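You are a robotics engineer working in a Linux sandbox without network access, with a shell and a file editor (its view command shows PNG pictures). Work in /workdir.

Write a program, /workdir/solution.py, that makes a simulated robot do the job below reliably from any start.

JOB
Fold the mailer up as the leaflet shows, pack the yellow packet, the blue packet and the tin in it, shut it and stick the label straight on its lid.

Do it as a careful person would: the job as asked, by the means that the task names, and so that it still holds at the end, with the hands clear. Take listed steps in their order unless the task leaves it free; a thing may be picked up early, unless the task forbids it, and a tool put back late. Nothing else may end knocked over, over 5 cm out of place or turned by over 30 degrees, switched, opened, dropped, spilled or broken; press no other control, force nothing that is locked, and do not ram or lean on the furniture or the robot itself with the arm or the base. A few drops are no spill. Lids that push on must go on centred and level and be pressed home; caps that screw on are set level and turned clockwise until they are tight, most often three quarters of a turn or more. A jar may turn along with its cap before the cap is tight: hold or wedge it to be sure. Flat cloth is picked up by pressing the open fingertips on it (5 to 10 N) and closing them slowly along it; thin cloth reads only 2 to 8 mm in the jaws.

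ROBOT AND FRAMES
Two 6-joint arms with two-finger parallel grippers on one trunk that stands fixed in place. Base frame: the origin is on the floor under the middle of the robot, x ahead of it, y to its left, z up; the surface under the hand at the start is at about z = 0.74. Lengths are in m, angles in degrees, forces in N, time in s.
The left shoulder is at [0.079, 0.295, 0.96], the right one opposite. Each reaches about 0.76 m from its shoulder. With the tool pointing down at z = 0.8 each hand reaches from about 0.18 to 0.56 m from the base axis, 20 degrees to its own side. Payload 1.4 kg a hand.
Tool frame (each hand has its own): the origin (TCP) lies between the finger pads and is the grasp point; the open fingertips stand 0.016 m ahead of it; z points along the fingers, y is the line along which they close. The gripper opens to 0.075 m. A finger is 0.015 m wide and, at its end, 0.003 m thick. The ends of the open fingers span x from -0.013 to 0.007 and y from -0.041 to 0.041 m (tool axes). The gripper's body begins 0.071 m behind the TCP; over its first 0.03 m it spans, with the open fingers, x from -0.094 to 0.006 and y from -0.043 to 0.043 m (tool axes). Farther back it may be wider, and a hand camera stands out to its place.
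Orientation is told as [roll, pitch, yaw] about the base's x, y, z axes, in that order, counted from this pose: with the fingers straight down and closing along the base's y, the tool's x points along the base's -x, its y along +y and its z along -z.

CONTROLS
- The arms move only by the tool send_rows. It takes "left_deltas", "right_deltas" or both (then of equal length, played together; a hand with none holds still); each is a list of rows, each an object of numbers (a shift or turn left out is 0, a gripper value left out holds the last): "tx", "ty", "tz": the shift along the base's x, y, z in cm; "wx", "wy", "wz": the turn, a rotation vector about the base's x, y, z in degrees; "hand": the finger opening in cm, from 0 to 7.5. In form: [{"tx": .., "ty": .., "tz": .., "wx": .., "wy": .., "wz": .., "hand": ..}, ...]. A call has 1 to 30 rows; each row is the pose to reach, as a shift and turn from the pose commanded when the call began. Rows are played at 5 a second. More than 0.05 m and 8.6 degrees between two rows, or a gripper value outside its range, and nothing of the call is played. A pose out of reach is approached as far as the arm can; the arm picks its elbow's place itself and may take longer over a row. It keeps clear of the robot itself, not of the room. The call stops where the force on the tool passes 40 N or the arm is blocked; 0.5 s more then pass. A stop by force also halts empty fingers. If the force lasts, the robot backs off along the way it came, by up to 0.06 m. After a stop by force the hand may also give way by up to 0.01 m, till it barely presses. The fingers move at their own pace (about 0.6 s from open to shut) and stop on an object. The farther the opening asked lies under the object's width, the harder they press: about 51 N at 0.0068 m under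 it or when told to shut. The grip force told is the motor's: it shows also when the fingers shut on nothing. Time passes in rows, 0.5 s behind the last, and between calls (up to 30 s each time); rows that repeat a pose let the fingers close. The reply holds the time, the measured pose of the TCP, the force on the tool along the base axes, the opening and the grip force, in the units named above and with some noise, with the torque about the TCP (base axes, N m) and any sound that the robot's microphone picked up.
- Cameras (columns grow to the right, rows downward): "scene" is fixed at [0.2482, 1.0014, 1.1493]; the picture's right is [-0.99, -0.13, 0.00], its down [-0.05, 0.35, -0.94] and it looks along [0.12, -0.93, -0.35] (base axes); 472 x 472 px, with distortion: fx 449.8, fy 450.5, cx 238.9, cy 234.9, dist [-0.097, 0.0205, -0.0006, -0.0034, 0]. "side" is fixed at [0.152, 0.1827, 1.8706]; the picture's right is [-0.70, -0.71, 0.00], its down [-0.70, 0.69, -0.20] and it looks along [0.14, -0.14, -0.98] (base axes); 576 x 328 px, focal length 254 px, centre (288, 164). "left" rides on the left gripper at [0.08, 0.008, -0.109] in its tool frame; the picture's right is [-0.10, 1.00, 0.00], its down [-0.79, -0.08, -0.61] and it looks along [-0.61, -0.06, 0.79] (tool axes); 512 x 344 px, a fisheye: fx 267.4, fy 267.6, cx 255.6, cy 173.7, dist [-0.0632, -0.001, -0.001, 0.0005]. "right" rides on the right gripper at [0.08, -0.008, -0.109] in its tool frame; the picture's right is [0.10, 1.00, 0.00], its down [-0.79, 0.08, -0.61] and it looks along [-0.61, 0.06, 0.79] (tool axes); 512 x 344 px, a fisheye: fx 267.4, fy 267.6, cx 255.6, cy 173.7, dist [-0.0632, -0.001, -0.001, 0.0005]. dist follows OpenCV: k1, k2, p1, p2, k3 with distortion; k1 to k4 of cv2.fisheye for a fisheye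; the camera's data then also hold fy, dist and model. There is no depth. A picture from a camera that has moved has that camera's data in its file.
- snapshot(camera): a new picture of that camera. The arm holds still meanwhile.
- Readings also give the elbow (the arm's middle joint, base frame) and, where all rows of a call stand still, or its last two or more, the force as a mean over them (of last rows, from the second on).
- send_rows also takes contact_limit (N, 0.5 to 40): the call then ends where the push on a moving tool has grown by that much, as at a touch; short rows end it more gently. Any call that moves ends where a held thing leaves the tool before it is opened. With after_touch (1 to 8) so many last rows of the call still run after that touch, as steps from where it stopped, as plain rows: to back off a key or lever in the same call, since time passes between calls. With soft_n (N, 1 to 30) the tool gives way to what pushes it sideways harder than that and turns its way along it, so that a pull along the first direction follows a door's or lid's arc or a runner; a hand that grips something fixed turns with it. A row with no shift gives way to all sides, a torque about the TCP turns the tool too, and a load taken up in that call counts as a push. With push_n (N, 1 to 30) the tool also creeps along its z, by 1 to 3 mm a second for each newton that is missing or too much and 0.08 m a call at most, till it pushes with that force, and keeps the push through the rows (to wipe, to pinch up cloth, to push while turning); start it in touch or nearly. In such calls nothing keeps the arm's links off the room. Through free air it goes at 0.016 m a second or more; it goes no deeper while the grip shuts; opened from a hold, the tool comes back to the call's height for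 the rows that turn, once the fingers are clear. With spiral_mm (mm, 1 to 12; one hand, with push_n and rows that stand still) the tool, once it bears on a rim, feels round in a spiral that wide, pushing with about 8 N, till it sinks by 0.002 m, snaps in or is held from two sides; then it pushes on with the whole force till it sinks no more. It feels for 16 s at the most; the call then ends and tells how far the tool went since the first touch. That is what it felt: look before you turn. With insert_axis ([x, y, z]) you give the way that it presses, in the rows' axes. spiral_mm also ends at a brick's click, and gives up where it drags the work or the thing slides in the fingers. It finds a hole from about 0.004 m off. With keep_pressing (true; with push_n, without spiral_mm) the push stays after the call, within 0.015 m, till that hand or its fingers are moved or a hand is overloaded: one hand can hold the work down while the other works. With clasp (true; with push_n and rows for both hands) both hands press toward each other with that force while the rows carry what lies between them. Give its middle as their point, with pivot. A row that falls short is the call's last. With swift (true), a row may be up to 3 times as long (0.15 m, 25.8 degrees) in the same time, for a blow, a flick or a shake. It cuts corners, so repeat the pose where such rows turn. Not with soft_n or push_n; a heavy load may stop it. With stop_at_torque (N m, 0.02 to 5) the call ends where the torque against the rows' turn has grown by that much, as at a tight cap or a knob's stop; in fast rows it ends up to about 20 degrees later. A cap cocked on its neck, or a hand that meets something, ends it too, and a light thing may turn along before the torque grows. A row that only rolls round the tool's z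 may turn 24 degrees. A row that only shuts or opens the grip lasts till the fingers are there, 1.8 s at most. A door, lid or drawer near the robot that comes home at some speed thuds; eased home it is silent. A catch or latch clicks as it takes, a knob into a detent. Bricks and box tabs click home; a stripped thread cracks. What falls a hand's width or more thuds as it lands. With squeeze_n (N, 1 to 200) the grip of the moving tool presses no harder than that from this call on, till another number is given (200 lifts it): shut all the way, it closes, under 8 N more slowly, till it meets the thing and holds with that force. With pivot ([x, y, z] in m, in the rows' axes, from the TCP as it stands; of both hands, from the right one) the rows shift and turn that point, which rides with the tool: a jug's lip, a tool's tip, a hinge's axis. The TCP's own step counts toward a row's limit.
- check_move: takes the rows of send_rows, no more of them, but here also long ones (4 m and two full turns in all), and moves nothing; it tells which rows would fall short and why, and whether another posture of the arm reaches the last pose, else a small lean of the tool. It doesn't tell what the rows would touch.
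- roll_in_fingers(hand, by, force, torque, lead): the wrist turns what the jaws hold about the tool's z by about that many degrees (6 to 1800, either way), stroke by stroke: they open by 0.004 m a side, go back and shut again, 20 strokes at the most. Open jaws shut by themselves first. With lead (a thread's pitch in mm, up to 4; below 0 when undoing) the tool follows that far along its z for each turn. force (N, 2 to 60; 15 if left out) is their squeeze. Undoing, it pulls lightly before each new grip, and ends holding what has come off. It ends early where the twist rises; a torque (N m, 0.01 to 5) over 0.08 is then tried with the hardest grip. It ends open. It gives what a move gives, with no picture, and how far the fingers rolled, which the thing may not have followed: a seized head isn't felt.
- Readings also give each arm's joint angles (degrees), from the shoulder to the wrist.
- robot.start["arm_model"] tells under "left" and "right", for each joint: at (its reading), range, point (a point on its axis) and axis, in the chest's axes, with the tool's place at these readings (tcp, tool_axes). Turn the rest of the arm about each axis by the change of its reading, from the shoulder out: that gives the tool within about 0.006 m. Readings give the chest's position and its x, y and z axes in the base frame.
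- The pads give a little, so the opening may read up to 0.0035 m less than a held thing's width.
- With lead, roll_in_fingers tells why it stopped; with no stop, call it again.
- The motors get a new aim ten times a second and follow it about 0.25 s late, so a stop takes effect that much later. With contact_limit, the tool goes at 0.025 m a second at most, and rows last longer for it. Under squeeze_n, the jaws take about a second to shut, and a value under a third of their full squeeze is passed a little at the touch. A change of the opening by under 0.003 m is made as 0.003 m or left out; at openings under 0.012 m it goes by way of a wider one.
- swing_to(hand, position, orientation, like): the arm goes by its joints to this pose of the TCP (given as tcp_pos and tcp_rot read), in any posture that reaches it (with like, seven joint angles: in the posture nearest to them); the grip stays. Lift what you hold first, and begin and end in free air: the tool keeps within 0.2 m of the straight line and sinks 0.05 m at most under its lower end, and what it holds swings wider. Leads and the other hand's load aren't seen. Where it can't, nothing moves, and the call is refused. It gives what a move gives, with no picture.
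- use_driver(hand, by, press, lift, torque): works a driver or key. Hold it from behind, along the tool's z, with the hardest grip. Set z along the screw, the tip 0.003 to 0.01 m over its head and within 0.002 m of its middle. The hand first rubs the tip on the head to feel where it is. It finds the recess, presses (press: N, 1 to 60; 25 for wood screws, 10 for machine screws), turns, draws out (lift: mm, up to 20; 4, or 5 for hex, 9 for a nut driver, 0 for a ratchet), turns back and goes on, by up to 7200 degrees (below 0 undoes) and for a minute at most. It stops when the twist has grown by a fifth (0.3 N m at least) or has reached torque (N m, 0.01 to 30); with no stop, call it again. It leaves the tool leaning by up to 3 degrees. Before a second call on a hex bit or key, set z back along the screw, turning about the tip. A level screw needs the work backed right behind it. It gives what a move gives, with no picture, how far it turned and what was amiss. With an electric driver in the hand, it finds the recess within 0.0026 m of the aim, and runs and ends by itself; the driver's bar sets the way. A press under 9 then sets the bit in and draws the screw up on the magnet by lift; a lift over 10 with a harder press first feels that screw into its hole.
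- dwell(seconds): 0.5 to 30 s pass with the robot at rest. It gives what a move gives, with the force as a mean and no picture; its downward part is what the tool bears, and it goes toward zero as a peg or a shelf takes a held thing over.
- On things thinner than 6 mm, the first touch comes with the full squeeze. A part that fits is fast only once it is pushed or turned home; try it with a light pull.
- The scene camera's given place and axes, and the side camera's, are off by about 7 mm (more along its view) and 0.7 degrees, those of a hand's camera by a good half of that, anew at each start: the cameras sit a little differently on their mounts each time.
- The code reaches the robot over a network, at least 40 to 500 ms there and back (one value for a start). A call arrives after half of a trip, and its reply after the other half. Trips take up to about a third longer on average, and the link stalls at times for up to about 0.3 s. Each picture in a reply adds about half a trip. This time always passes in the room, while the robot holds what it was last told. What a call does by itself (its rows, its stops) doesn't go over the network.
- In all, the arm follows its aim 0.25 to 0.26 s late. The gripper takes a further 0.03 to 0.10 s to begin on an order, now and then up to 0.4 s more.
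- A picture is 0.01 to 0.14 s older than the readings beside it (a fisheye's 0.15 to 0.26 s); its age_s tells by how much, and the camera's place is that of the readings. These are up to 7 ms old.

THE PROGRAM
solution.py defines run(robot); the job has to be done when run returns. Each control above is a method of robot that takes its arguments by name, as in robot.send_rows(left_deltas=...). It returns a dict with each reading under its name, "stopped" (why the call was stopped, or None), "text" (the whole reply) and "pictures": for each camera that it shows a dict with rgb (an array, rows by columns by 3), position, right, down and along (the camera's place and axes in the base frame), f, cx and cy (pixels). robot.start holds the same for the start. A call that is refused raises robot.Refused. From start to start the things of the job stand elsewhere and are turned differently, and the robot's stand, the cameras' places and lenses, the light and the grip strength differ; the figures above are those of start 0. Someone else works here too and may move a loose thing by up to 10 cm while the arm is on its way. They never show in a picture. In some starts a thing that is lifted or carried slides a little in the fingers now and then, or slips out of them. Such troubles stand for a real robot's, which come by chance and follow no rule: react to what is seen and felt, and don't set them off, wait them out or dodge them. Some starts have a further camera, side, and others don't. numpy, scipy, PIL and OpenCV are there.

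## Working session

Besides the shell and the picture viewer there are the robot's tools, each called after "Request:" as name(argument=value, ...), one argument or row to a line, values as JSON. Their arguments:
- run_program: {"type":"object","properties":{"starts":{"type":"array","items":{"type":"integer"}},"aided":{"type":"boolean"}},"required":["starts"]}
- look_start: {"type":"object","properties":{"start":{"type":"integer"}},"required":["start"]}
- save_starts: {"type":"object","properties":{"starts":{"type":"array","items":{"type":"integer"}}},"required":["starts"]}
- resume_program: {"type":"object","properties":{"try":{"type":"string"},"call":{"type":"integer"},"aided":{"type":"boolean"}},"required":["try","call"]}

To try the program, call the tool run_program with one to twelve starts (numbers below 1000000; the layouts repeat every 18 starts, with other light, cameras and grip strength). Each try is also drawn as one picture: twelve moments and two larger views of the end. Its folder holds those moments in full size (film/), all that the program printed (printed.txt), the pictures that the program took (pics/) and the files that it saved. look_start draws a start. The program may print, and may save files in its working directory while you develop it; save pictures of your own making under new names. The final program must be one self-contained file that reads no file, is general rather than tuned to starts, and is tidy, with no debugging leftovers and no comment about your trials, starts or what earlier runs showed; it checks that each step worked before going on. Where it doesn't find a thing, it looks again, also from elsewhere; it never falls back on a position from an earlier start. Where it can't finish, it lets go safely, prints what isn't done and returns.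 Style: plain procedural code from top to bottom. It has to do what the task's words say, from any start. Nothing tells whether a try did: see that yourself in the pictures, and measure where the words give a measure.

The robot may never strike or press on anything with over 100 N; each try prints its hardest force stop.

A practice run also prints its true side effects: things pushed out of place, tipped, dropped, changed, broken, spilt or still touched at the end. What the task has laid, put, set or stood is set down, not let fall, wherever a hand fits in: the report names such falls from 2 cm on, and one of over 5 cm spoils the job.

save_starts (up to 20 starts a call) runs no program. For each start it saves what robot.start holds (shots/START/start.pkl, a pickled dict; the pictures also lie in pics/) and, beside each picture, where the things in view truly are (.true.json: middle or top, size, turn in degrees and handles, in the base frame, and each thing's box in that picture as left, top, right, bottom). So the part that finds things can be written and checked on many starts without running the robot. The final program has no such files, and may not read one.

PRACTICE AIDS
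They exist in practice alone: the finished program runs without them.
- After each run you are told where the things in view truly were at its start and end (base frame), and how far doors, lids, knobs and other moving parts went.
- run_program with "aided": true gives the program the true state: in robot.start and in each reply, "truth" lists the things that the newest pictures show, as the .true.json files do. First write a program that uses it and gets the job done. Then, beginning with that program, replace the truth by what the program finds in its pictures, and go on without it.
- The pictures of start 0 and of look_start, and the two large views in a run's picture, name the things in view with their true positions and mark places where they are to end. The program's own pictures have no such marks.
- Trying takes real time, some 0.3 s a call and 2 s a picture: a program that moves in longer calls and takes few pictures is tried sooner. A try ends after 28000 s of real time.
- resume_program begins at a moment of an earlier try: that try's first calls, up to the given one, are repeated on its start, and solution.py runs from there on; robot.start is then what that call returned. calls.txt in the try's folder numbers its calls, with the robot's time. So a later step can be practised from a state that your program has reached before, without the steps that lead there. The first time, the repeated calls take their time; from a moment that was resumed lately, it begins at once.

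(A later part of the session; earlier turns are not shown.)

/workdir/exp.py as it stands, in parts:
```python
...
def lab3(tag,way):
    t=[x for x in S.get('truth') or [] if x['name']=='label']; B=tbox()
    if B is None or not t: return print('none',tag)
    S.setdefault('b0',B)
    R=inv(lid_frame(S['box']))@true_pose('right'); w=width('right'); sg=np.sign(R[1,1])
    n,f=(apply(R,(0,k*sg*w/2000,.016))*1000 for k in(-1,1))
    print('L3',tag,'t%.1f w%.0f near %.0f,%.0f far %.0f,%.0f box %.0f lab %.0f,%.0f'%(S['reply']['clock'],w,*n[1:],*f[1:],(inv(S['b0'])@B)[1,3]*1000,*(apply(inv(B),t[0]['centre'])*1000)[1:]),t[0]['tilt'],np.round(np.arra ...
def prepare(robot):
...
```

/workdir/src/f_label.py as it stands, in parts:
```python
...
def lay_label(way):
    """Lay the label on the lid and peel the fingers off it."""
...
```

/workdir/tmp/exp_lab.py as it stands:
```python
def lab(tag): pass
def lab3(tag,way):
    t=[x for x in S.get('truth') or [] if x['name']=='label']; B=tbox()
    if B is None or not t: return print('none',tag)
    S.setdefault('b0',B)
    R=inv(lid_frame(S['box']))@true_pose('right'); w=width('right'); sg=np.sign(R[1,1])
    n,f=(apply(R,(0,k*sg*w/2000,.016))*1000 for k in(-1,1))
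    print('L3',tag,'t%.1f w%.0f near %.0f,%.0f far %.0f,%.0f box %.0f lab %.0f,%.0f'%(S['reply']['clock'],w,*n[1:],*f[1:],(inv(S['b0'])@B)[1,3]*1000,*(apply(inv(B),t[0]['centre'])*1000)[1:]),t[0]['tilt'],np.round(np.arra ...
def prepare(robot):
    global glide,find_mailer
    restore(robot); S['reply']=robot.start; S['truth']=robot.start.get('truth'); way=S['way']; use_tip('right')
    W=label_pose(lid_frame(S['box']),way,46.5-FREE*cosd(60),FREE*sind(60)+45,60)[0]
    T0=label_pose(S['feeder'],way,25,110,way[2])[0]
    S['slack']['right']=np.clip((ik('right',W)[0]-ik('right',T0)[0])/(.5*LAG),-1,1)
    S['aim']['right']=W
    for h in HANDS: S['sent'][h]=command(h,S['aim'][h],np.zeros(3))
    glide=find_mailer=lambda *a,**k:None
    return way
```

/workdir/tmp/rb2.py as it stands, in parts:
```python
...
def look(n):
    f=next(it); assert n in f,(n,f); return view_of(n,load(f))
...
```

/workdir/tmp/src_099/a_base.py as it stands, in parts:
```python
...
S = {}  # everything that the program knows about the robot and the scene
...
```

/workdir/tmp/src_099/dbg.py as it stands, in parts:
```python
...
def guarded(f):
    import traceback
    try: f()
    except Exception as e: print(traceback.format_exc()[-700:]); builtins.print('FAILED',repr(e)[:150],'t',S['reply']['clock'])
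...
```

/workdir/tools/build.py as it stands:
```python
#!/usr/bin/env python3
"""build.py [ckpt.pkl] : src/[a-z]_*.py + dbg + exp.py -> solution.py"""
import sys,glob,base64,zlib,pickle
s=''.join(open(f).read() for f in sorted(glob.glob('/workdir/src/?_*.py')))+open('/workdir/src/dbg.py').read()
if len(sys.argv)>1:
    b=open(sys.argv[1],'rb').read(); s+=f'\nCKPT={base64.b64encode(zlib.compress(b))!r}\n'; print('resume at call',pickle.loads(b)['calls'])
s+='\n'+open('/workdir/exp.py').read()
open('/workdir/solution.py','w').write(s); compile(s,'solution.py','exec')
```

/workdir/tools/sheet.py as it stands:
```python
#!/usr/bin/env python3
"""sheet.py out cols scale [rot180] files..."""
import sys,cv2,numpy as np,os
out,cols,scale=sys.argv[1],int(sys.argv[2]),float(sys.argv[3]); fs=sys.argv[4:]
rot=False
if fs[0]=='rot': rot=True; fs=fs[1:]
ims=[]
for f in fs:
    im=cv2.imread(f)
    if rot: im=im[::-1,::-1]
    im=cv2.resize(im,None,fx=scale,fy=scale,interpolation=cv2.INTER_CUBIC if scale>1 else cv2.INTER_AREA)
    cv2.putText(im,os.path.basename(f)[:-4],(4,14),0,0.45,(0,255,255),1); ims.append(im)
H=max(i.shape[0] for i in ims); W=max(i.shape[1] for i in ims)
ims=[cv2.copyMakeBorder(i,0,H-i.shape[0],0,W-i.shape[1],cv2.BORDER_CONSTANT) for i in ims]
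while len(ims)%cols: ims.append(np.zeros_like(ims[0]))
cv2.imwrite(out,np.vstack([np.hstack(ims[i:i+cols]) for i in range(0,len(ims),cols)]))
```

```bash
cd /workdir; cat runs/105_start335/log.txt | cut -c1-220; ls runs/105_start335/pics
```

```text
L3 laid t1069.8 w0 near -21,19 far -21,19 box 0 lab 10,93 12 [ 1. 34.]
L3 tacked t1072.0 w0 near -21,19 far -21,19 box 0 lab 10,93 12 [ 1. 34.]
L3 opened t1074.8 w30 near -23,21 far 8,21 box -9 lab 17,94 11 [ 1. 38.]
#DBG strip 0.34413207
L3 down t1079.4 w44 near -23,10 far 21,6 box -9 lab 17,89 2 [-1. 29.]
L3 down t1084.0 w30 near -21,0 far 9,-2 box -9 lab 17,86 3 [-2. 23.]
L3 peeled t1088.1 w74 near -60,2 far 14,-2 box -3 lab 1,74 3 [-3.  1.]
L3 lifted t1090.9 w74 near -67,40 far 7,40 box -3 lab 1,74 2 [-3.  1.]
684_scene.json
684_scene.png
690_right.json
690_right.png
```

```bash
cd /workdir; cat tmp/exp_lab.py > exp.py; cat >> exp.py <<'E'
_over,_shows=over_lid,lid_shows_behind_label
N=[0]
def over_lid(way,y,z,pitch,opening=0,finger=-1,down=0):
    return _over(way,y+(16 if N[0]==0 or N[0]==1 and 'up' not in S else 0),z,pitch,opening,finger,down)
def lid_shows_behind_label(v):
    N[0]+=1; globals().update(KEEP); return _shows(v)
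def _glide(*a,_g=glide):
    S['up']=1; lab3('up',S['way']); look('right'); _g(*a)
KEEP=dict(glide=_glide,find_mailer=find_mailer)
def run(robot):
    way=prepare(robot)
    def f():
        lay_label(way); look('right')
    guarded(f)
E
python3 tools/build.py tmp/ck335.pkl
```

```text
resume at call 629
```

Request:
resume_program(
  try="105_start335",
  call=629,
  aided=true,
)

```text
start 335: the program ran to its end; ended at 1113 s after 28 calls; force stops 0; side effects: none; picture: runs/106_start335/film.png
truly, at the start (base frame, m): mailer middle [0.533, -0.013, 0.741], turned 61.0 degrees; packet middle [0.494, 0.351, 0.748], turned 68.0 degrees; mailer inside top [0.53, -0.011, 0.743], turned 61.0 degrees; packet middle [0.715, 0.333, 0.748], turned 73.0 degrees; tin middle [0.676, 0.487, 0.748], turned 86.0 degrees; label middle [0.467, -0.322, 0.815], turned -115.0 degrees; label feeder middle [0.502, -0.339, 0.777], turned -115.0 degrees; mailer left inner wall middle [0.433, -0.193, 0.741], turned to 0.0 degrees (shut 90.0, open 0.0); mailer left wall top middle [0.452, -0.159, 0.741], turned to 0.0 degrees (shut 90.0, open 0.0); mailer left outer wall middle [0.471, -0.124, 0.741], turned to -0.0 degrees (shut 90.0, open 0.0); mailer left back ear middle [0.401, -0.067, 0.741], turned to 0.0 degrees (shut 90.0, open 0.0); mailer left front ear middle [0.557, -0.154, 0.741], turned to -0.0 degrees (shut 90.0, open 0.0)
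truly, at the end (base frame, m): mailer middle [0.504, -0.055, 0.741], turned -82.0 degrees; mailer inside top [0.508, -0.054, 0.743], turned -82.0 degrees; label middle [0.51, -0.063, 0.815], turned -82.0 degrees; mailer lid middle [0.504, -0.055, 0.812], turned to 91.5 degrees (shut 90.0, open 0.0); mailer front wall middle [0.45, -0.063, 0.778], turned to 89.3 degrees (shut 90.0, open 0.0); mailer tuck flap middle [0.453, -0.062, 0.777], turned to 88.1 degrees (shut 90.0, open 0.0); mailer right wall top middle [0.517, -0.141, 0.815], turned to 88.3 degrees (shut 90.0, open 0.0); mailer left wall top middle [0.491, 0.032, 0.815], turned to 88.3 degrees (shut 90.0, open 0.0); mailer right lid wing middle [0.517, -0.13, 0.785], turned to 97.0 degrees (shut 90.0, open 0.0); mailer right inner wall middle [0.516, -0.138, 0.779], turned to 91.1 degrees (shut 90.0, open 0.0); mailer left lid wing middle [0.494, 0.024, 0.785], turned to 90.6 degrees (shut 90.0, open 0.0); mailer back wall middle [0.557, -0.047, 0.778], turned to 91.0 degrees (shut 90.0, open 0.0); mailer right outer wall middle [0.517, -0.145, 0.778], turned to 89.6 degrees (shut 90.0, open 0.0); mailer left inner wall middle [0.492, 0.028, 0.779], turned to 91.1 degrees (shut 90.0, open 0.0); mailer left outer wall middle [0.491, 0.035, 0.778], turned to 89.6 degrees (shut 90.0, open 0.0); label feeder middle [0.502, -0.339, 0.777], turned -115.0 degrees
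truly, parts that move: mailer left inner wall turns from 90 (shut) to 0 (open) degrees: 0 at the start, 0 to 91.1 on the way, 91.1 at the end; mailer left wall top turns from 90 (shut) to 0 (open) degrees: 0 at the start, 0 to 88.4 on the way, 88.3 at the end; mailer left outer wall turns from 90 (shut) to 0 (open) degrees: -0 at the start, -0 to 89.6 on the way, 89.6 at the end; mailer left back ear turns from 90 (shut) to 0 (open) degrees: 0 at the start, 0 to 0 on the way, 0 at the end; mailer left front ear turns from 90 (shut) to 0 (open) degrees: -0 at the start, -0 to -0 on the way, -0 at the end; mailer lid turns from 90 (shut) to 0 (open) degrees: 91.4 at the start, 84.1 to 91.5 on the way, 91.5 at the end; mailer right wall top turns from 90 (shut) to 0 (open) degrees: 88.6 at the start, 88.3 to 88.6 on the way, 88.3 at the end; mailer right lid wing turns from 90 (shut) to 0 (open) degrees: 97.1 at the start, 97 to 97.1 on the way, 97 at the end
```

```bash
cd /workdir; cat runs/106_start335/log.txt | cut -c1-220; python3 tools/sheet.py tmp/a.png 3 1 runs/106_start335/pics/*right.png
```

```text
L3 laid t1070.0 w0 near -7,12 far -7,12 box 0 lab 24,89 1 [ 0. 27.]
L3 tacked t1072.2 w0 near -7,9 far -7,10 box 0 lab 23,87 3 [-1. 25.]
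L3 opened t1075.0 w30 near -6,13 far 24,13 box -4 lab 29,89 2 [-1. 30.]
#DBG strip 0.011742399
L3 regripped t1077.9 w0 near -5,11 far -5,11 box 1 lab 23,89 1 [ 0. 27.]
L3 up t1081.1 w0 near 8,66 far 9,66 box 8 lab 13,129 91 [26. 83.]
LOC 1 t1083 share 0.91 doubt 1.4 moved -5,69,0 err -3.2,7.3,0.2 t0 
L3 laid t1091.3 w0 near -19,17 far -19,17 box 67 lab 13,92 4 [ 1. 32.]
L3 tacked t1093.5 w0 near -22,9 far -21,9 box 66 lab 12,86 3 [-2. 24.]
L3 opened t1096.3 w30 near -21,14 far 10,14 box 66 lab 16,90 2 [ 0. 30.]
#DBG strip 0.2783377
LIMIT right -17 [ 32.  77.  14.  91.  89. -66.]
LIMIT right -21 [ 32.  78.  14.  93.  88. -66.]
LIMIT right -22 [ 32.  77.  14.  94.  88. -66.]
L3 down t1101.1 w44 near -40,5 far 4,2 box 67 lab 7,80 3 [-2. 11.]
LIMIT right -22 [ 32.  77.  14.  94.  88. -66.]
LIMIT right -18 [ 32.  78.  14.  93.  88. -66.]
LIMIT right -18 [ 32.  78.  14.  93.  88. -66.]
L3 down t1105.7 w30 near -34,-0 far -4,-3 box 72 lab 7,82 3 [-2. 15.]
LIMIT right -18 [ 32.  78.  14.  93.  88. -66.]
L3 peeled t1109.7 w75 near -65,4 far 10,-3 box 78 lab 5,75 3 [-2.  1.]
L3 lifted t1112.5 w75 near -67,39 far 8,39 box 78 lab 5,75 3 [-2.  1.]
```

View /workdir/tmp/a.png

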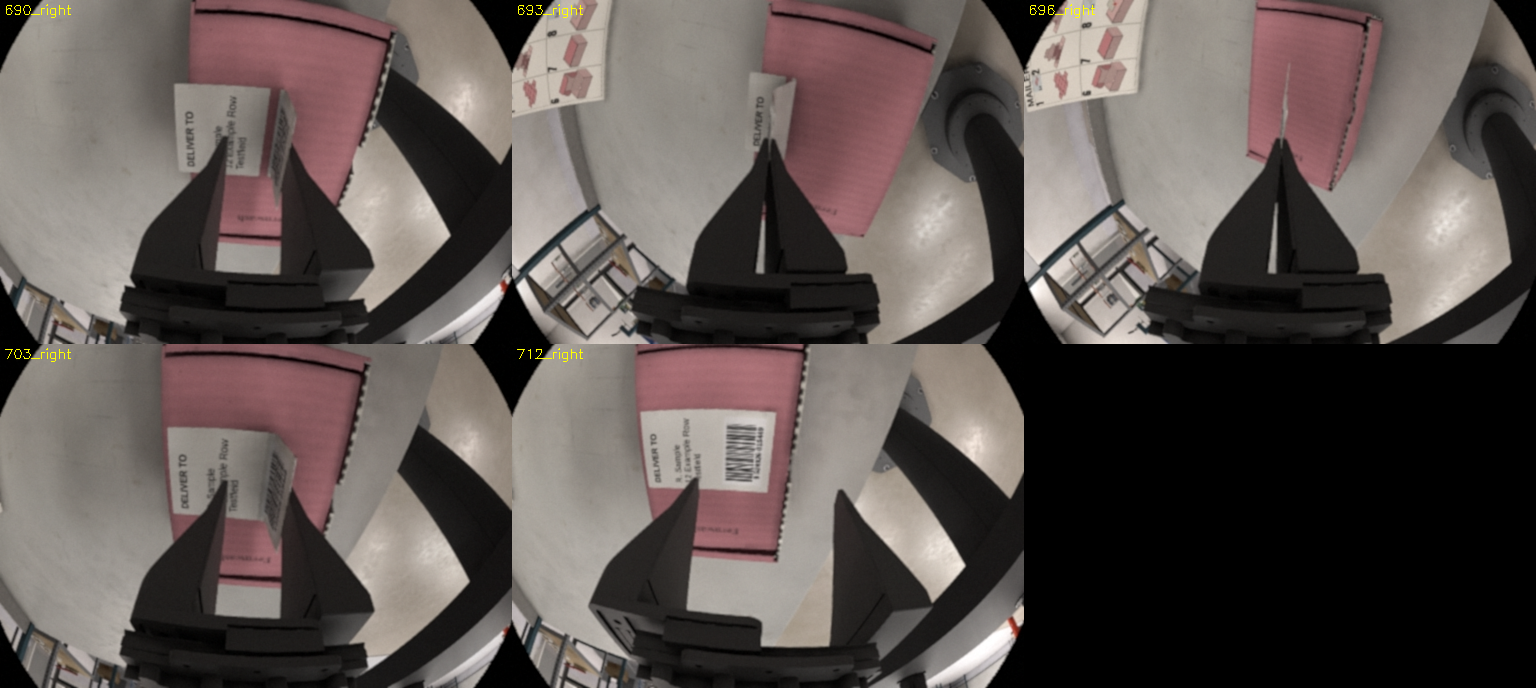

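```bash
cd /workdir; python3 tools/final.py; wc -l solution.py; diff tmp/solution_099.py solution.py; cp solution.py tmp/solution_107.py; rm -rf tmp/src_107; cp -r src tmp/src_107
```

```text
undefined set()
unused set()
2244 lines; >120: 0 max 120
no docstring: ['start_up']
2244 solution.py
1016a1017,1022
> def lid_shows_behind_label(view):
>     """Whether there is a strip of bare lid between the label's end and the lid's back edge."""
>     across = np.array([[(x, y, LABEL_HEIGHT * 1000) for y in np.arange(34, 60, 0.5)] for x in range(0, 25, 4)]) / 1000
>     return np.median(sample(view["pink"], project(view, apply(S["box"], across))).max(1)) > 0.17
> 
> 
2117,2120c2123,2125
< def lay_label(way):
<     """Set the label's free end on the lid, roll it down, and peel the fingers off it."""
<     def place(*values):
<         return label_pose(lid_frame(S["box"]), way, *values)
---
> def over_lid(way, *values):
>     return label_pose(lid_frame(S["box"]), way, *values)
> 
2121a2127,2128
> def set_label(way):
>     """Set the label's free end on the lid, roll it down and open the jaws. Tells whether that end has stayed put."""
2123c2130
<         return place(46.5 - radius * cosd(angle), radius * sind(angle) + lift, 60)
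---
>         return over_lid(way, 46.5 - radius * cosd(angle), radius * sind(angle) + lift, 60)
2134c2141
<     go("right", [place(-22, 7, 60, 0, -1, down) for down in (1, 2, 3)], rest=5)  # so that it lies flat and sticks
---
>     go("right", [over_lid(way, -22, 7, 60, 0, -1, down) for down in (1, 2, 3)], rest=5)  # so that it sticks
2136c2143,2157
<     go("right", [place(-22, height, 60 + opening, opening) for opening in range(0, 31, 6)], step=0.005)
---
>     go("right", [over_lid(way, -22, height, 60 + opening, opening) for opening in range(0, 31, 6)], step=0.005, rest=5)
>     return lid_shows_behind_label(look("right"))
> 
> 
> def lay_label(way):
>     """Lay the label on the lid and peel the fingers off it."""
>     def place(*values):
>         return over_lid(way, *values)
> 
>     for attempt in range(3):
>         if attempt:  # it has not stuck and has sprung straight: take it up again
>             go("right", [place(-22, 9, 60 + opening, opening) for opening in range(30, -1, -6)], step=0.005, rest=5)
>             go("right", place(-5, 70, 60), step=0.005, rest=0)
>         if set_label(way):
>             break
2148c2169
<         return label_pose(lid_frame(S["box"]), way, y, z, pitch, 0, 1, down)
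---
>         return over_lid(way, y, z, pitch, 0, 1, down)
2151c2172
<         return min(10, *(spare("right", label_pose(lid_frame(S["box"]), way, y, 0, pitch)[0]) for y in (-40, 40)))
---
>         return min(10, *(spare("right", over_lid(way, y, 0, pitch)[0]) for y in (-40, 40)))
2158c2179
<     go("right", label_pose(lid_frame(S["box"]), way, 0, 50, 70)[0])
---
>     go("right", over_lid(way, 0, 50, 70)[0])
```

Request:
run_program(
  starts=[360,361,362,363,364,365,366,367,368,369,370,371],
  aided=false,
)

```text
start 360: the program ran to its end; ended at 1012 s after 619 calls; force stops 0; side effects: none; picture: runs/107_start360/film.png
truly, at the start (base frame, m): mailer middle [0.37, -0.064, 0.741], turned -26.0 degrees; packet middle [0.37, 0.46, 0.748], turned -127.0 degrees; mailer inside top [0.372, -0.061, 0.743], turned -26.0 degrees; packet middle [0.317, 0.224, 0.748], turned 11.0 degrees; tin middle [0.525, 0.387, 0.748], turned 108.0 degrees; label middle [0.346, -0.384, 0.815], turned -119.0 degrees; mailer left outer wall middle [0.256, -0.008, 0.741], turned to -0.0 degrees (shut 90.0, open 0.0); mailer left front ear middle [0.231, -0.095, 0.741], turned to -0.0 degrees (shut 90.0, open 0.0); mailer left wall top middle [0.22, 0.009, 0.741], turned to -0.0 degrees (shut 90.0, open 0.0); mailer front wall middle [0.331, -0.145, 0.741], turned to 0.0 degrees (shut 90.0, open 0.0); mailer left back ear middle [0.31, 0.065, 0.741], turned to 0.0 degrees (shut 90.0, open 0.0); mailer left inner wall middle [0.185, 0.027, 0.741], turned to -0.0 degrees (shut 90.0, open 0.0); mailer back wall middle [0.41, 0.017, 0.741], turned to -0.0 degrees (shut 90.0, open 0.0); mailer right front ear middle [0.431, -0.194, 0.741], turned to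 -0.0 degrees (shut 90.0, open 0.0); mailer left lid wing middle [0.354, 0.143, 0.741], turned to 0.0 degrees (shut 90.0, open 0.0); mailer right outer wall middle [0.485, -0.121, 0.741], turned to -0.0 degrees (shut 90.0, open 0.0)
truly, at the end (base frame, m): mailer middle [0.441, -0.052, 0.741], turned -82.0 degrees; packet middle [0.439, -0.05, 0.751], turned 99.0 degrees; packet middle [0.442, -0.049, 0.767], turned -80.0 degrees; tin middle [0.442, -0.05, 0.783], turned -80.0 degrees; label middle [0.447, -0.07, 0.814], turned -82.0 degrees; label feeder middle [0.379, -0.402, 0.777], turned -119.0 degrees; mailer right wall top middle [0.454, -0.139, 0.815], turned to 86.8 degrees (shut 90.0, open 0.0); mailer right front ear middle [0.423, -0.143, 0.777], turned to 89.5 degrees (shut 90.0, open 0.0); mailer right outer wall middle [0.454, -0.142, 0.778], turned to 89.6 degrees (shut 90.0, open 0.0); mailer right inner wall middle [0.453, -0.135, 0.779], turned to 92.6 degrees (shut 90.0, open 0.0); mailer right lid wing middle [0.454, -0.127, 0.785], turned to 98.3 degrees (shut 90.0, open 0.0); mailer front wall middle [0.388, -0.059, 0.778], turned to 89.3 degrees (shut 90.0, open 0.0); mailer tuck flap middle [0.391, -0.059, 0.777], turned to 88.2 degrees (shut 90.0, open 0.0); mailer lid middle [0.442, -0.052, 0.812], turned to 91.5 degrees (shut 90.0, open 0.0); mailer left wall top middle [0.429, 0.035, 0.815], turned to 88.5 degrees (shut 90.0, open 0.0)
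truly, parts that move: mailer left outer wall turns from 90 (shut) to 0 (open) degrees: -0 at the start, -0.1 to 90.4 on the way, 89.6 at the end; mailer left front ear turns from 90 (shut) to 0 (open) degrees: -0 at the start, -12.2 to 165.8 on the way, 89.5 at the end; mailer left wall top turns from 90 (shut) to 0 (open) degrees: -0 at the start, -0.1 to 99.2 on the way, 88.5 at the end; mailer front wall turns from 90 (shut) to 0 (open) degrees: 0 at the start, 0 to 141.4 on the way, 89.3 at the end; mailer left back ear turns from 90 (shut) to 0 (open) degrees: 0 at the start, -9.5 to 166.6 on the way, 89.5 at the end; mailer left inner wall turns from 90 (shut) to 0 (open) degrees: -0 at the start, -0 to 111.3 on the way, 90.9 at the end; mailer back wall turns from 90 (shut) to 0 (open) degrees: -0 at the start, -0 to 140.9 on the way, 91 at the end; mailer right front ear turns from 90 (shut) to 0 (open) degrees: -0 at the start, -12.2 to 166.3 on the way, 89.5 at the end
The mailer is folded, packed, shut and labelled.

start 361: the program ran to its end; ended at 1067 s after 634 calls; force stops 0; side effects: none; picture: runs/107_start361/film.png
truly, at the start (base frame, m): mailer middle [0.428, -0.019, 0.741], turned 129.0 degrees; packet middle [0.575, 0.229, 0.748], turned 47.0 degrees; mailer inside top [0.425, -0.021, 0.743], turned 129.0 degrees; packet middle [0.498, 0.407, 0.748], turned -64.0 degrees; tin middle [0.38, 0.412, 0.748], turned 82.0 degrees; label middle [0.472, -0.419, 0.815], turned -124.0 degrees; label feeder middle [0.503, -0.44, 0.777], turned -124.0 degrees; mailer left lid wing middle [0.357, -0.214, 0.741], turned to 0.0 degrees (shut 90.0, open 0.0); mailer tuck flap middle [0.223, -0.186, 0.741], turned to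 -0.0 degrees (shut 90.0, open 0.0); mailer lid middle [0.289, -0.132, 0.741], turned to -0.0 degrees (shut 90.0, open 0.0); mailer left back ear middle [0.429, -0.161, 0.741], turned to 0.0 degrees (shut 90.0, open 0.0); mailer back wall middle [0.358, -0.076, 0.741], turned to -0.0 degrees (shut 90.0, open 0.0); mailer right inner wall middle [0.297, 0.141, 0.741], turned to 0.0 degrees (shut 90.0, open 0.0); mailer left inner wall middle [0.559, -0.178, 0.741], turned to 0.0 degrees (shut 90.0, open 0.0); mailer left wall top middle [0.534, -0.148, 0.741], turned to 0.0 degrees (shut 90.0, open 0.0); mailer right lid wing middle [0.222, -0.05, 0.741], turned to 0.0 degrees (shut 90.0, open 0.0)
truly, at the end (base frame, m): mailer middle [0.433, -0.053, 0.741], turned -80.0 degrees; packet middle [0.43, -0.053, 0.751], turned -81.0 degrees; mailer inside top [0.437, -0.052, 0.743], turned -80.0 degrees; packet middle [0.428, -0.054, 0.767], turned -80.0 degrees; tin middle [0.429, -0.055, 0.783], turned -80.0 degrees; label middle [0.433, -0.068, 0.814], turned -80.0 degrees; label feeder middle [0.503, -0.44, 0.777], turned -124.0 degrees; mailer right wall top middle [0.448, -0.139, 0.815], turned to 89.1 degrees (shut 90.0, open 0.0); mailer right front ear middle [0.418, -0.144, 0.777], turned to 89.5 degrees (shut 90.0, open 0.0); mailer right outer wall middle [0.449, -0.142, 0.778], turned to 89.6 degrees (shut 90.0, open 0.0); mailer right inner wall middle [0.448, -0.135, 0.779], turned to 90.3 degrees (shut 90.0, open 0.0); mailer right lid wing middle [0.449, -0.129, 0.785], turned to 93.7 degrees (shut 90.0, open 0.0); mailer right back ear middle [0.477, -0.134, 0.776], turned to 89.5 degrees (shut 90.0, open 0.0); mailer front wall middle [0.379, -0.062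, 0.778], turned to 89.3 degrees (shut 90.0, open 0.0); mailer tuck flap middle [0.382, -0.062, 0.777], turned to 88.2 degrees (shut 90.0, open 0.0); mailer lid middle [0.433, -0.053, 0.812], turned to 91.5 degrees (shut 90.0, open 0.0)
truly, parts that move: mailer left lid wing turns from 90 (shut) to 0 (open) degrees: 0 at the start, -0.7 to 163.3 on the way, 93.5 at the end; mailer tuck flap turns from 90 (shut) to 0 (open) degrees: -0 at the start, -0 to 138.3 on the way, 88.2 at the end; mailer lid turns from 90 (shut) to 0 (open) degrees: -0 at the start, -48.3 to 91.5 on the way, 91.5 at the end; mailer left back ear turns from 90 (shut) to 0 (open) degrees: 0 at the start, -8 to 166.2 on the way, 89.5 at the end; mailer back wall turns from 90 (shut) to 0 (open) degrees: -0 at the start, -0 to 140.1 on the way, 91 at the end; mailer right inner wall turns from 90 (shut) to 0 (open) degrees: 0 at the start, 0 to 110.7 on the way, 90.3 at the end; mailer left inner wall turns from 90 (shut) to 0 (open) degrees: 0 at the start, 0 to 109.1 on the way, 90.9 at the end; mailer left wall top turns from 90 (shut) to 0 (open) degrees: 0 at the start, 0 to 99.2 on the way, 88.4 at the end
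The mailer is folded, packed, shut and labelled.

start 362: the program ran to its end; ended at 748 s after 383 calls; force stops 0; side effects: none; picture: runs/107_start362/film.png
truly, at the start (base frame, m): mailer middle [0.485, -0.043, 0.741], turned 144.0 degrees; packet middle [0.451, 0.377, 0.748], turned -130.0 degrees; mailer inside top [0.483, -0.046, 0.743], turned 144.0 degrees; packet middle [0.408, 0.208, 0.748], turned 30.0 degrees; tin middle [0.602, 0.389, 0.748], turned 175.0 degrees; label middle [0.406, -0.335, 0.815], turned -126.0 degrees; mailer right inner wall middle [0.317, 0.077, 0.741], turned to 0.0 degrees (shut 90.0, open 0.0); label feeder middle [0.436, -0.358, 0.777], turned -126.0 degrees; mailer right wall top middle [0.349, 0.054, 0.741], turned to 0.0 degrees (shut 90.0, open 0.0); mailer right front ear middle [0.446, 0.094, 0.741], turned to -0.0 degrees (shut 90.0, open 0.0); mailer right outer wall middle [0.381, 0.031, 0.741], turned to -0.0 degrees (shut 90.0, open 0.0); mailer tuck flap middle [0.331, -0.258, 0.741], turned to -0.0 degrees (shut 90.0, open 0.0); mailer right back ear middle [0.342, -0.051, 0.741], turned to 0.0 degrees (shut 90.0, open 0.0); mailer front wall middle [0.537, 0.03, 0.741], turned to 0.0 degrees (shut 90.0, open 0.0); mailer left lid wing middle [0.468, -0.25, 0.741], turned to 0.0 degrees (shut 90.0, open 0.0); mailer lid middle [0.381, -0.189, 0.741], turned to -0.0 degrees (shut 90.0, open 0.0)
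truly, at the end (base frame, m): mailer middle [0.407, 0.119, 0.741], turned -86.0 degrees; packet middle [0.38, 0.534, 0.748], turned -104.0 degrees; mailer inside top [0.411, 0.12, 0.743], turned -86.0 degrees; packet middle [0.519, 0.48, 0.748], turned 77.0 degrees; tin middle [0.459, 0.538, 0.748], turned -103.0 degrees; label middle [0.406, -0.335, 0.815], turned -126.0 degrees; label feeder middle [0.436, -0.358, 0.777], turned -126.0 degrees; mailer left lid wing middle [0.455, 0.229, 0.866], turned to -0.6 degrees (shut 90.0, open 0.0); mailer left inner wall middle [0.394, 0.325, 0.743], turned to 0.7 degrees (shut 90.0, open 0.0); mailer left wall top middle [0.396, 0.286, 0.742], turned to 0.6 degrees (shut 90.0, open 0.0); mailer left front ear middle [0.372, 0.203, 0.777], turned to 93.1 degrees (shut 90.0, open 0.0); mailer tuck flap middle [0.463, 0.123, 0.952], turned to 0.5 degrees (shut 90.0, open 0.0); mailer left outer wall middle [0.399, 0.247, 0.742], turned to 0.2 degrees (shut 90.0, open 0.0); mailer left back ear middle [0.431, 0.207, 0.777], turned to 93.0 degrees (shut 90.0, open 0.0); mailer lid middle [0.462, 0.123, 0.867], turned to -1.3 degrees (shut 90.0, open 0.0); mailer front wall middle [0.353, 0.116, 0.778], turned to 89.8 degrees (shut 90.0, open 0.0)
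truly, parts that move: mailer right inner wall turns from 90 (shut) to 0 (open) degrees: 0 at the start, 0 to 111 on the way, 89.2 at the end; mailer right wall top turns from 90 (shut) to 0 (open) degrees: 0 at the start, 0 to 90.8 on the way, 90.2 at the end; mailer right front ear turns from 90 (shut) to 0 (open) degrees: -0 at the start, -7.9 to 161.8 on the way, 89.5 at the end; mailer right outer wall turns from 90 (shut) to 0 (open) degrees: -0 at the start, -0.2 to 90.4 on the way, 89.6 at the end; mailer tuck flap turns from 90 (shut) to 0 (open) degrees: -0 at the start, -0 to 3.8 on the way, 0.5 at the end; mailer right back ear turns from 90 (shut) to 0 (open) degrees: 0 at the start, -9.4 to 160.4 on the way, 89.5 at the end; mailer front wall turns from 90 (shut) to 0 (open) degrees: 0 at the start, -0.2 to 140.2 on the way, 89.8 at the end; mailer left lid wing turns from 90 (shut) to 0 (open) degrees: 0 at the start, -0.6 to 0.8 on the way, -0.6 at the end
Stopped because the left side flap could not be lifted. Not done: the side walls, packing, the lid's flaps, shutting, the label.

start 363: the program ran to its end; ended at 1121 s after 658 calls; force stops 0; side effects: none; picture: runs/107_start363/film.png
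truly, at the start (base frame, m): mailer middle [0.441, -0.024, 0.741], turned -92.0 degrees; packet middle [0.436, 0.342, 0.748], turned -122.0 degrees; mailer inside top [0.445, -0.024, 0.743], turned -92.0 degrees; packet middle [0.651, 0.35, 0.748], turned 132.0 degrees; tin middle [0.702, 0.217, 0.748], turned -32.0 degrees; label middle [0.467, -0.389, 0.815], turned -78.0 degrees; mailer right front ear middle [0.347, -0.132, 0.741], turned to -0.0 degrees (shut 90.0, open 0.0); mailer front wall middle [0.351, -0.021, 0.741], turned to -0.0 degrees (shut 90.0, open 0.0); mailer right outer wall middle [0.436, -0.152, 0.741], turned to -0.0 degrees (shut 90.0, open 0.0); mailer right wall top middle [0.434, -0.191, 0.741], turned to 0.0 degrees (shut 90.0, open 0.0); mailer right inner wall middle [0.433, -0.231, 0.741], turned to 0.0 degrees (shut 90.0, open 0.0); mailer left front ear middle [0.356, 0.091, 0.741], turned to -0.0 degrees (shut 90.0, open 0.0); mailer right back ear middle [0.526, -0.139, 0.741], turned to 0.0 degrees (shut 90.0, open 0.0); mailer left wall top middle [0.447, 0.143, 0.741], turned to 0.0 degrees (shut 90.0, open 0.0); mailer left inner wall middle [0.448, 0.182, 0.741], turned to 0.0 degrees (shut 90.0, open 0.0); mailer left outer wall middle [0.446, 0.103, 0.741], turned to -0.0 degrees (shut 90.0, open 0.0)
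truly, at the end (base frame, m): mailer middle [0.471, -0.082, 0.741], turned -75.0 degrees; packet middle [0.468, -0.085, 0.751], turned 109.0 degrees; mailer inside top [0.475, -0.081, 0.743], turned -75.0 degrees; packet middle [0.471, -0.083, 0.767], turned 107.0 degrees; tin middle [0.471, -0.083, 0.783], turned -73.0 degrees; label middle [0.474, -0.1, 0.814], turned -77.0 degrees; label feeder middle [0.504, -0.381, 0.777], turned -78.0 degrees; mailer right wall top middle [0.493, -0.167, 0.815], turned to 88.9 degrees (shut 90.0, open 0.0); mailer right outer wall middle [0.494, -0.17, 0.778], turned to 89.6 degrees (shut 90.0, open 0.0); mailer right inner wall middle [0.493, -0.163, 0.779], turned to 90.5 degrees (shut 90.0, open 0.0); mailer right lid wing middle [0.492, -0.155, 0.785], turned to 98.0 degrees (shut 90.0, open 0.0); mailer right back ear middle [0.522, -0.159, 0.776], turned to 89.5 degrees (shut 90.0, open 0.0); mailer front wall middle [0.418, -0.096, 0.778], turned to 89.3 degrees (shut 90.0, open 0.0); mailer tuck flap middle [0.421, -0.095, 0.777], turned to 88.2 degrees (shut 90.0, open 0.0); mailer lid middle [0.471, -0.082, 0.812], turned to 91.5 degrees (shut 90.0, open 0.0); mailer left wall top middle [0.449, 0.003, 0.815], turned to 88.4 degrees (shut 90.0, open 0.0)
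truly, parts that move: mailer right front ear turns from 90 (shut) to 0 (open) degrees: -0 at the start, -13.2 to 166 on the way, 89.5 at the end; mailer front wall turns from 90 (shut) to 0 (open) degrees: -0 at the start, -0 to 141.8 on the way, 89.3 at the end; mailer right outer wall turns from 90 (shut) to 0 (open) degrees: -0 at the start, -0.1 to 90.5 on the way, 89.6 at the end; mailer right wall top turns from 90 (shut) to 0 (open) degrees: 0 at the start, 0 to 91.9 on the way, 88.9 at the end; mailer right inner wall turns from 90 (shut) to 0 (open) degrees: 0 at the start, 0 to 112.6 on the way, 90.5 at the end; mailer left front ear turns from 90 (shut) to 0 (open) degrees: -0 at the start, -13.2 to 160.8 on the way, 89.5 at the end; mailer right back ear turns from 90 (shut) to 0 (open) degrees: 0 at the start, -8.1 to 163.4 on the way, 89.5 at the end; mailer left wall top turns from 90 (shut) to 0 (open) degrees: 0 at the start, 0 to 99 on the way, 88.4 at the end
The mailer is folded, packed, shut and labelled.

start 364: the program ran to its end; ended at 1050 s after 635 calls; force stops 0; side effects: none; picture: runs/107_start364/film.png
truly, at the start (base frame, m): mailer middle [0.357, -0.086, 0.741], turned -80.0 degrees; packet middle [0.362, 0.326, 0.748], turned -72.0 degrees; mailer inside top [0.361, -0.085, 0.743], turned -80.0 degrees; packet middle [0.589, 0.208, 0.748], turned -60.0 degrees; tin middle [0.663, 0.328, 0.748], turned -164.0 degrees; label middle [0.453, -0.413, 0.815], turned -76.0 degrees; mailer front wall middle [0.268, -0.101, 0.741], turned to -0.0 degrees (shut 90.0, open 0.0); mailer right front ear middle [0.289, -0.211, 0.741], turned to -0.0 degrees (shut 90.0, open 0.0); mailer right outer wall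 middle [0.379, -0.211, 0.741], turned to -0.0 degrees (shut 90.0, open 0.0); mailer right wall top middle [0.386, -0.25, 0.741], turned to 0.0 degrees (shut 90.0, open 0.0); mailer back wall middle [0.447, -0.07, 0.741], turned to -0.0 degrees (shut 90.0, open 0.0); mailer left front ear middle [0.25, 0.009, 0.741], turned to -0.0 degrees (shut 90.0, open 0.0); mailer right back ear middle [0.464, -0.18, 0.741], turned to 0.0 degrees (shut 90.0, open 0.0); mailer right inner wall middle [0.393, -0.289, 0.741], turned to 0.0 degrees (shut 90.0, open 0.0); mailer left outer wall middle [0.335, 0.04, 0.741], turned to -0.0 degrees (shut 90.0, open 0.0); mailer left back ear middle [0.426, 0.04, 0.741], turned to 0.0 degrees (shut 90.0, open 0.0)
truly, at the end (base frame, m): mailer middle [0.451, -0.057, 0.741], turned -73.0 degrees; packet middle [0.45, -0.058, 0.751], turned -73.0 degrees; mailer inside top [0.455, -0.056, 0.743], turned -73.0 degrees; packet middle [0.451, -0.059, 0.767], turned -73.0 degrees; tin middle [0.45, -0.059, 0.783], turned 107.0 degrees; label middle [0.46, -0.068, 0.814], turned -73.0 degrees; label feeder middle [0.49, -0.403, 0.777], turned -76.0 degrees; mailer right wall top middle [0.476, -0.141, 0.815], turned to 89.3 degrees (shut 90.0, open 0.0); mailer right front ear middle [0.447, -0.15, 0.777], turned to 89.5 degrees (shut 90.0, open 0.0); mailer right outer wall middle [0.477, -0.144, 0.778], turned to 89.6 degrees (shut 90.0, open 0.0); mailer right inner wall middle [0.475, -0.137, 0.779], turned to 90.1 degrees (shut 90.0, open 0.0); mailer right lid wing middle [0.475, -0.129, 0.785], turned to 97.0 degrees (shut 90.0, open 0.0); mailer right back ear middle [0.504, -0.133, 0.776], turned to 89.5 degrees (shut 90.0, open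 0.0); mailer front wall middle [0.399, -0.072, 0.778], turned to 89.3 degrees (shut 90.0, open 0.0); mailer tuck flap middle [0.402, -0.072, 0.777], turned to 88.2 degrees (shut 90.0, open 0.0); mailer lid middle [0.452, -0.057, 0.812], turned to 91.5 degrees (shut 90.0, open 0.0)
truly, parts that move: mailer front wall turns from 90 (shut) to 0 (open) degrees: -0 at the start, -0 to 142.9 on the way, 89.3 at the end; mailer right front ear turns from 90 (shut) to 0 (open) degrees: -0 at the start, -14.4 to 166.1 on the way, 89.5 at the end; mailer right outer wall turns from 90 (shut) to 0 (open) degrees: -0 at the start, -0.1 to 90.4 on the way, 89.6 at the end; mailer right wall top turns from 90 (shut) to 0 (open) degrees: 0 at the start, 0 to 97.9 on the way, 89.3 at the end; mailer back wall turns from 90 (shut) to 0 (open) degrees: -0 at the start, -0 to 140.6 on the way, 91 at the end; mailer left front ear turns from 90 (shut) to 0 (open) degrees: -0 at the start, -14.4 to 165.9 on the way, 89.5 at the end; mailer right back ear turns from 90 (shut) to 0 (open) degrees: 0 at the start, -9.1 to 165 on the way, 89.5 at the end; mailer right inner wall turns from 90 (shut) to 0 (open) degrees: 0 at the start, 0 to 110.2 on the way, 90.1 at the end
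The mailer is folded, packed, shut and labelled.

start 365: the program ran to its end; ended at 1043 s after 608 calls; force stops 0; side effects: none; picture: runs/107_start365/film.png
truly, at the start (base frame, m): mailer middle [0.397, -0.002, 0.741], turned 6.0 degrees; packet middle [0.563, 0.312, 0.748], turned 127.0 degrees; mailer inside top [0.397, 0.002, 0.743], turned 6.0 degrees; packet middle [0.331, 0.41, 0.748], turned 55.0 degrees; tin middle [0.487, 0.504, 0.748], turned 121.0 degrees; label middle [0.266, -0.317, 0.815], turned -97.0 degrees; mailer left outer wall middle [0.27, -0.016, 0.741], turned to -0.0 degrees (shut 90.0, open 0.0); mailer left wall top middle [0.231, -0.02, 0.741], turned to -0.0 degrees (shut 90.0, open 0.0); mailer left back ear middle [0.277, 0.074, 0.741], turned to 0.0 degrees (shut 90.0, open 0.0); mailer tuck flap middle [0.369, 0.261, 0.741], turned to -0.0 degrees (shut 90.0, open 0.0); mailer left inner wall middle [0.192, -0.024, 0.741], turned to -0.0 degrees (shut 90.0, open 0.0); mailer left front ear middle [0.296, -0.103, 0.741], turned to -0.0 degrees (shut 90.0, open 0.0); mailer left lid wing middle [0.272, 0.164, 0.741], turned to 0.0 degrees (shut 90.0, open 0.0); mailer lid middle [0.378, 0.176, 0.741], turned to -0.0 degrees (shut 90.0, open 0.0); mailer back wall middle [0.388, 0.088, 0.741], turned to -0.0 degrees (shut 90.0, open 0.0); mailer front wall middle [0.407, -0.092, 0.741], turned to 0.0 degrees (shut 90.0, open 0.0)
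truly, at the end (base frame, m): mailer middle [0.433, -0.061, 0.741], turned -83.0 degrees; packet middle [0.432, -0.064, 0.751], turned 101.0 degrees; mailer inside top [0.437, -0.06, 0.743], turned -83.0 degrees; packet middle [0.432, -0.066, 0.767], turned -79.0 degrees; tin middle [0.43, -0.061, 0.783], turned -79.0 degrees; label middle [0.438, -0.075, 0.814], turned -84.0 degrees; label feeder middle [0.304, -0.321, 0.777], turned -98.0 degrees; mailer right wall top middle [0.443, -0.148, 0.815], turned to 89.6 degrees (shut 90.0, open 0.0); mailer right front ear middle [0.413, -0.151, 0.777], turned to 89.5 degrees (shut 90.0, open 0.0); mailer right outer wall middle [0.444, -0.151, 0.778], turned to 89.6 degrees (shut 90.0, open 0.0); mailer right inner wall middle [0.443, -0.144, 0.779], turned to 89.9 degrees (shut 90.0, open 0.0); mailer right lid wing middle [0.444, -0.137, 0.785], turned to 94.1 degrees (shut 90.0, open 0.0); mailer right back ear middle [0.473, -0.144, 0.776], turned to 89.5 degrees (shut 90.0, open 0.0); mailer front wall middle [0.379, -0.067, 0.778], turned to 89.3 degrees (shut 90.0, open 0.0); mailer tuck flap middle [0.382, -0.067, 0.777], turned to 88.2 degrees (shut 90.0, open 0.0); mailer lid middle [0.433, -0.061, 0.812], turned to 91.5 degrees (shut 90.0, open 0.0)
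truly, parts that move: mailer left outer wall turns from 90 (shut) to 0 (open) degrees: -0 at the start, -0.1 to 90.4 on the way, 89.6 at the end; mailer left wall top turns from 90 (shut) to 0 (open) degrees: -0 at the start, -0 to 99.1 on the way, 89 at the end; mailer left back ear turns from 90 (shut) to 0 (open) degrees: 0 at the start, -9.3 to 162.1 on the way, 89.5 at the end; mailer tuck flap turns from 90 (shut) to 0 (open) degrees: -0 at the start, -0 to 139.6 on the way, 88.2 at the end; mailer left inner wall turns from 90 (shut) to 0 (open) degrees: -0 at the start, -0 to 110.6 on the way, 90.3 at the end; mailer left front ear turns from 90 (shut) to 0 (open) degrees: -0 at the start, -11.5 to 166.1 on the way, 89.5 at the end; mailer left lid wing turns from 90 (shut) to 0 (open) degrees: 0 at the start, -0.8 to 164.2 on the way, 93.9 at the end; mailer lid turns from 90 (shut) to 0 (open) degrees: -0 at the start, -51.3 to 91.5 on the way, 91.5 at the end
The mailer is folded, packed, shut and labelled.

start 366: the program ran to its end; ended at 1069 s after 613 calls; force stops 0; side effects: none; picture: runs/107_start366/film.png
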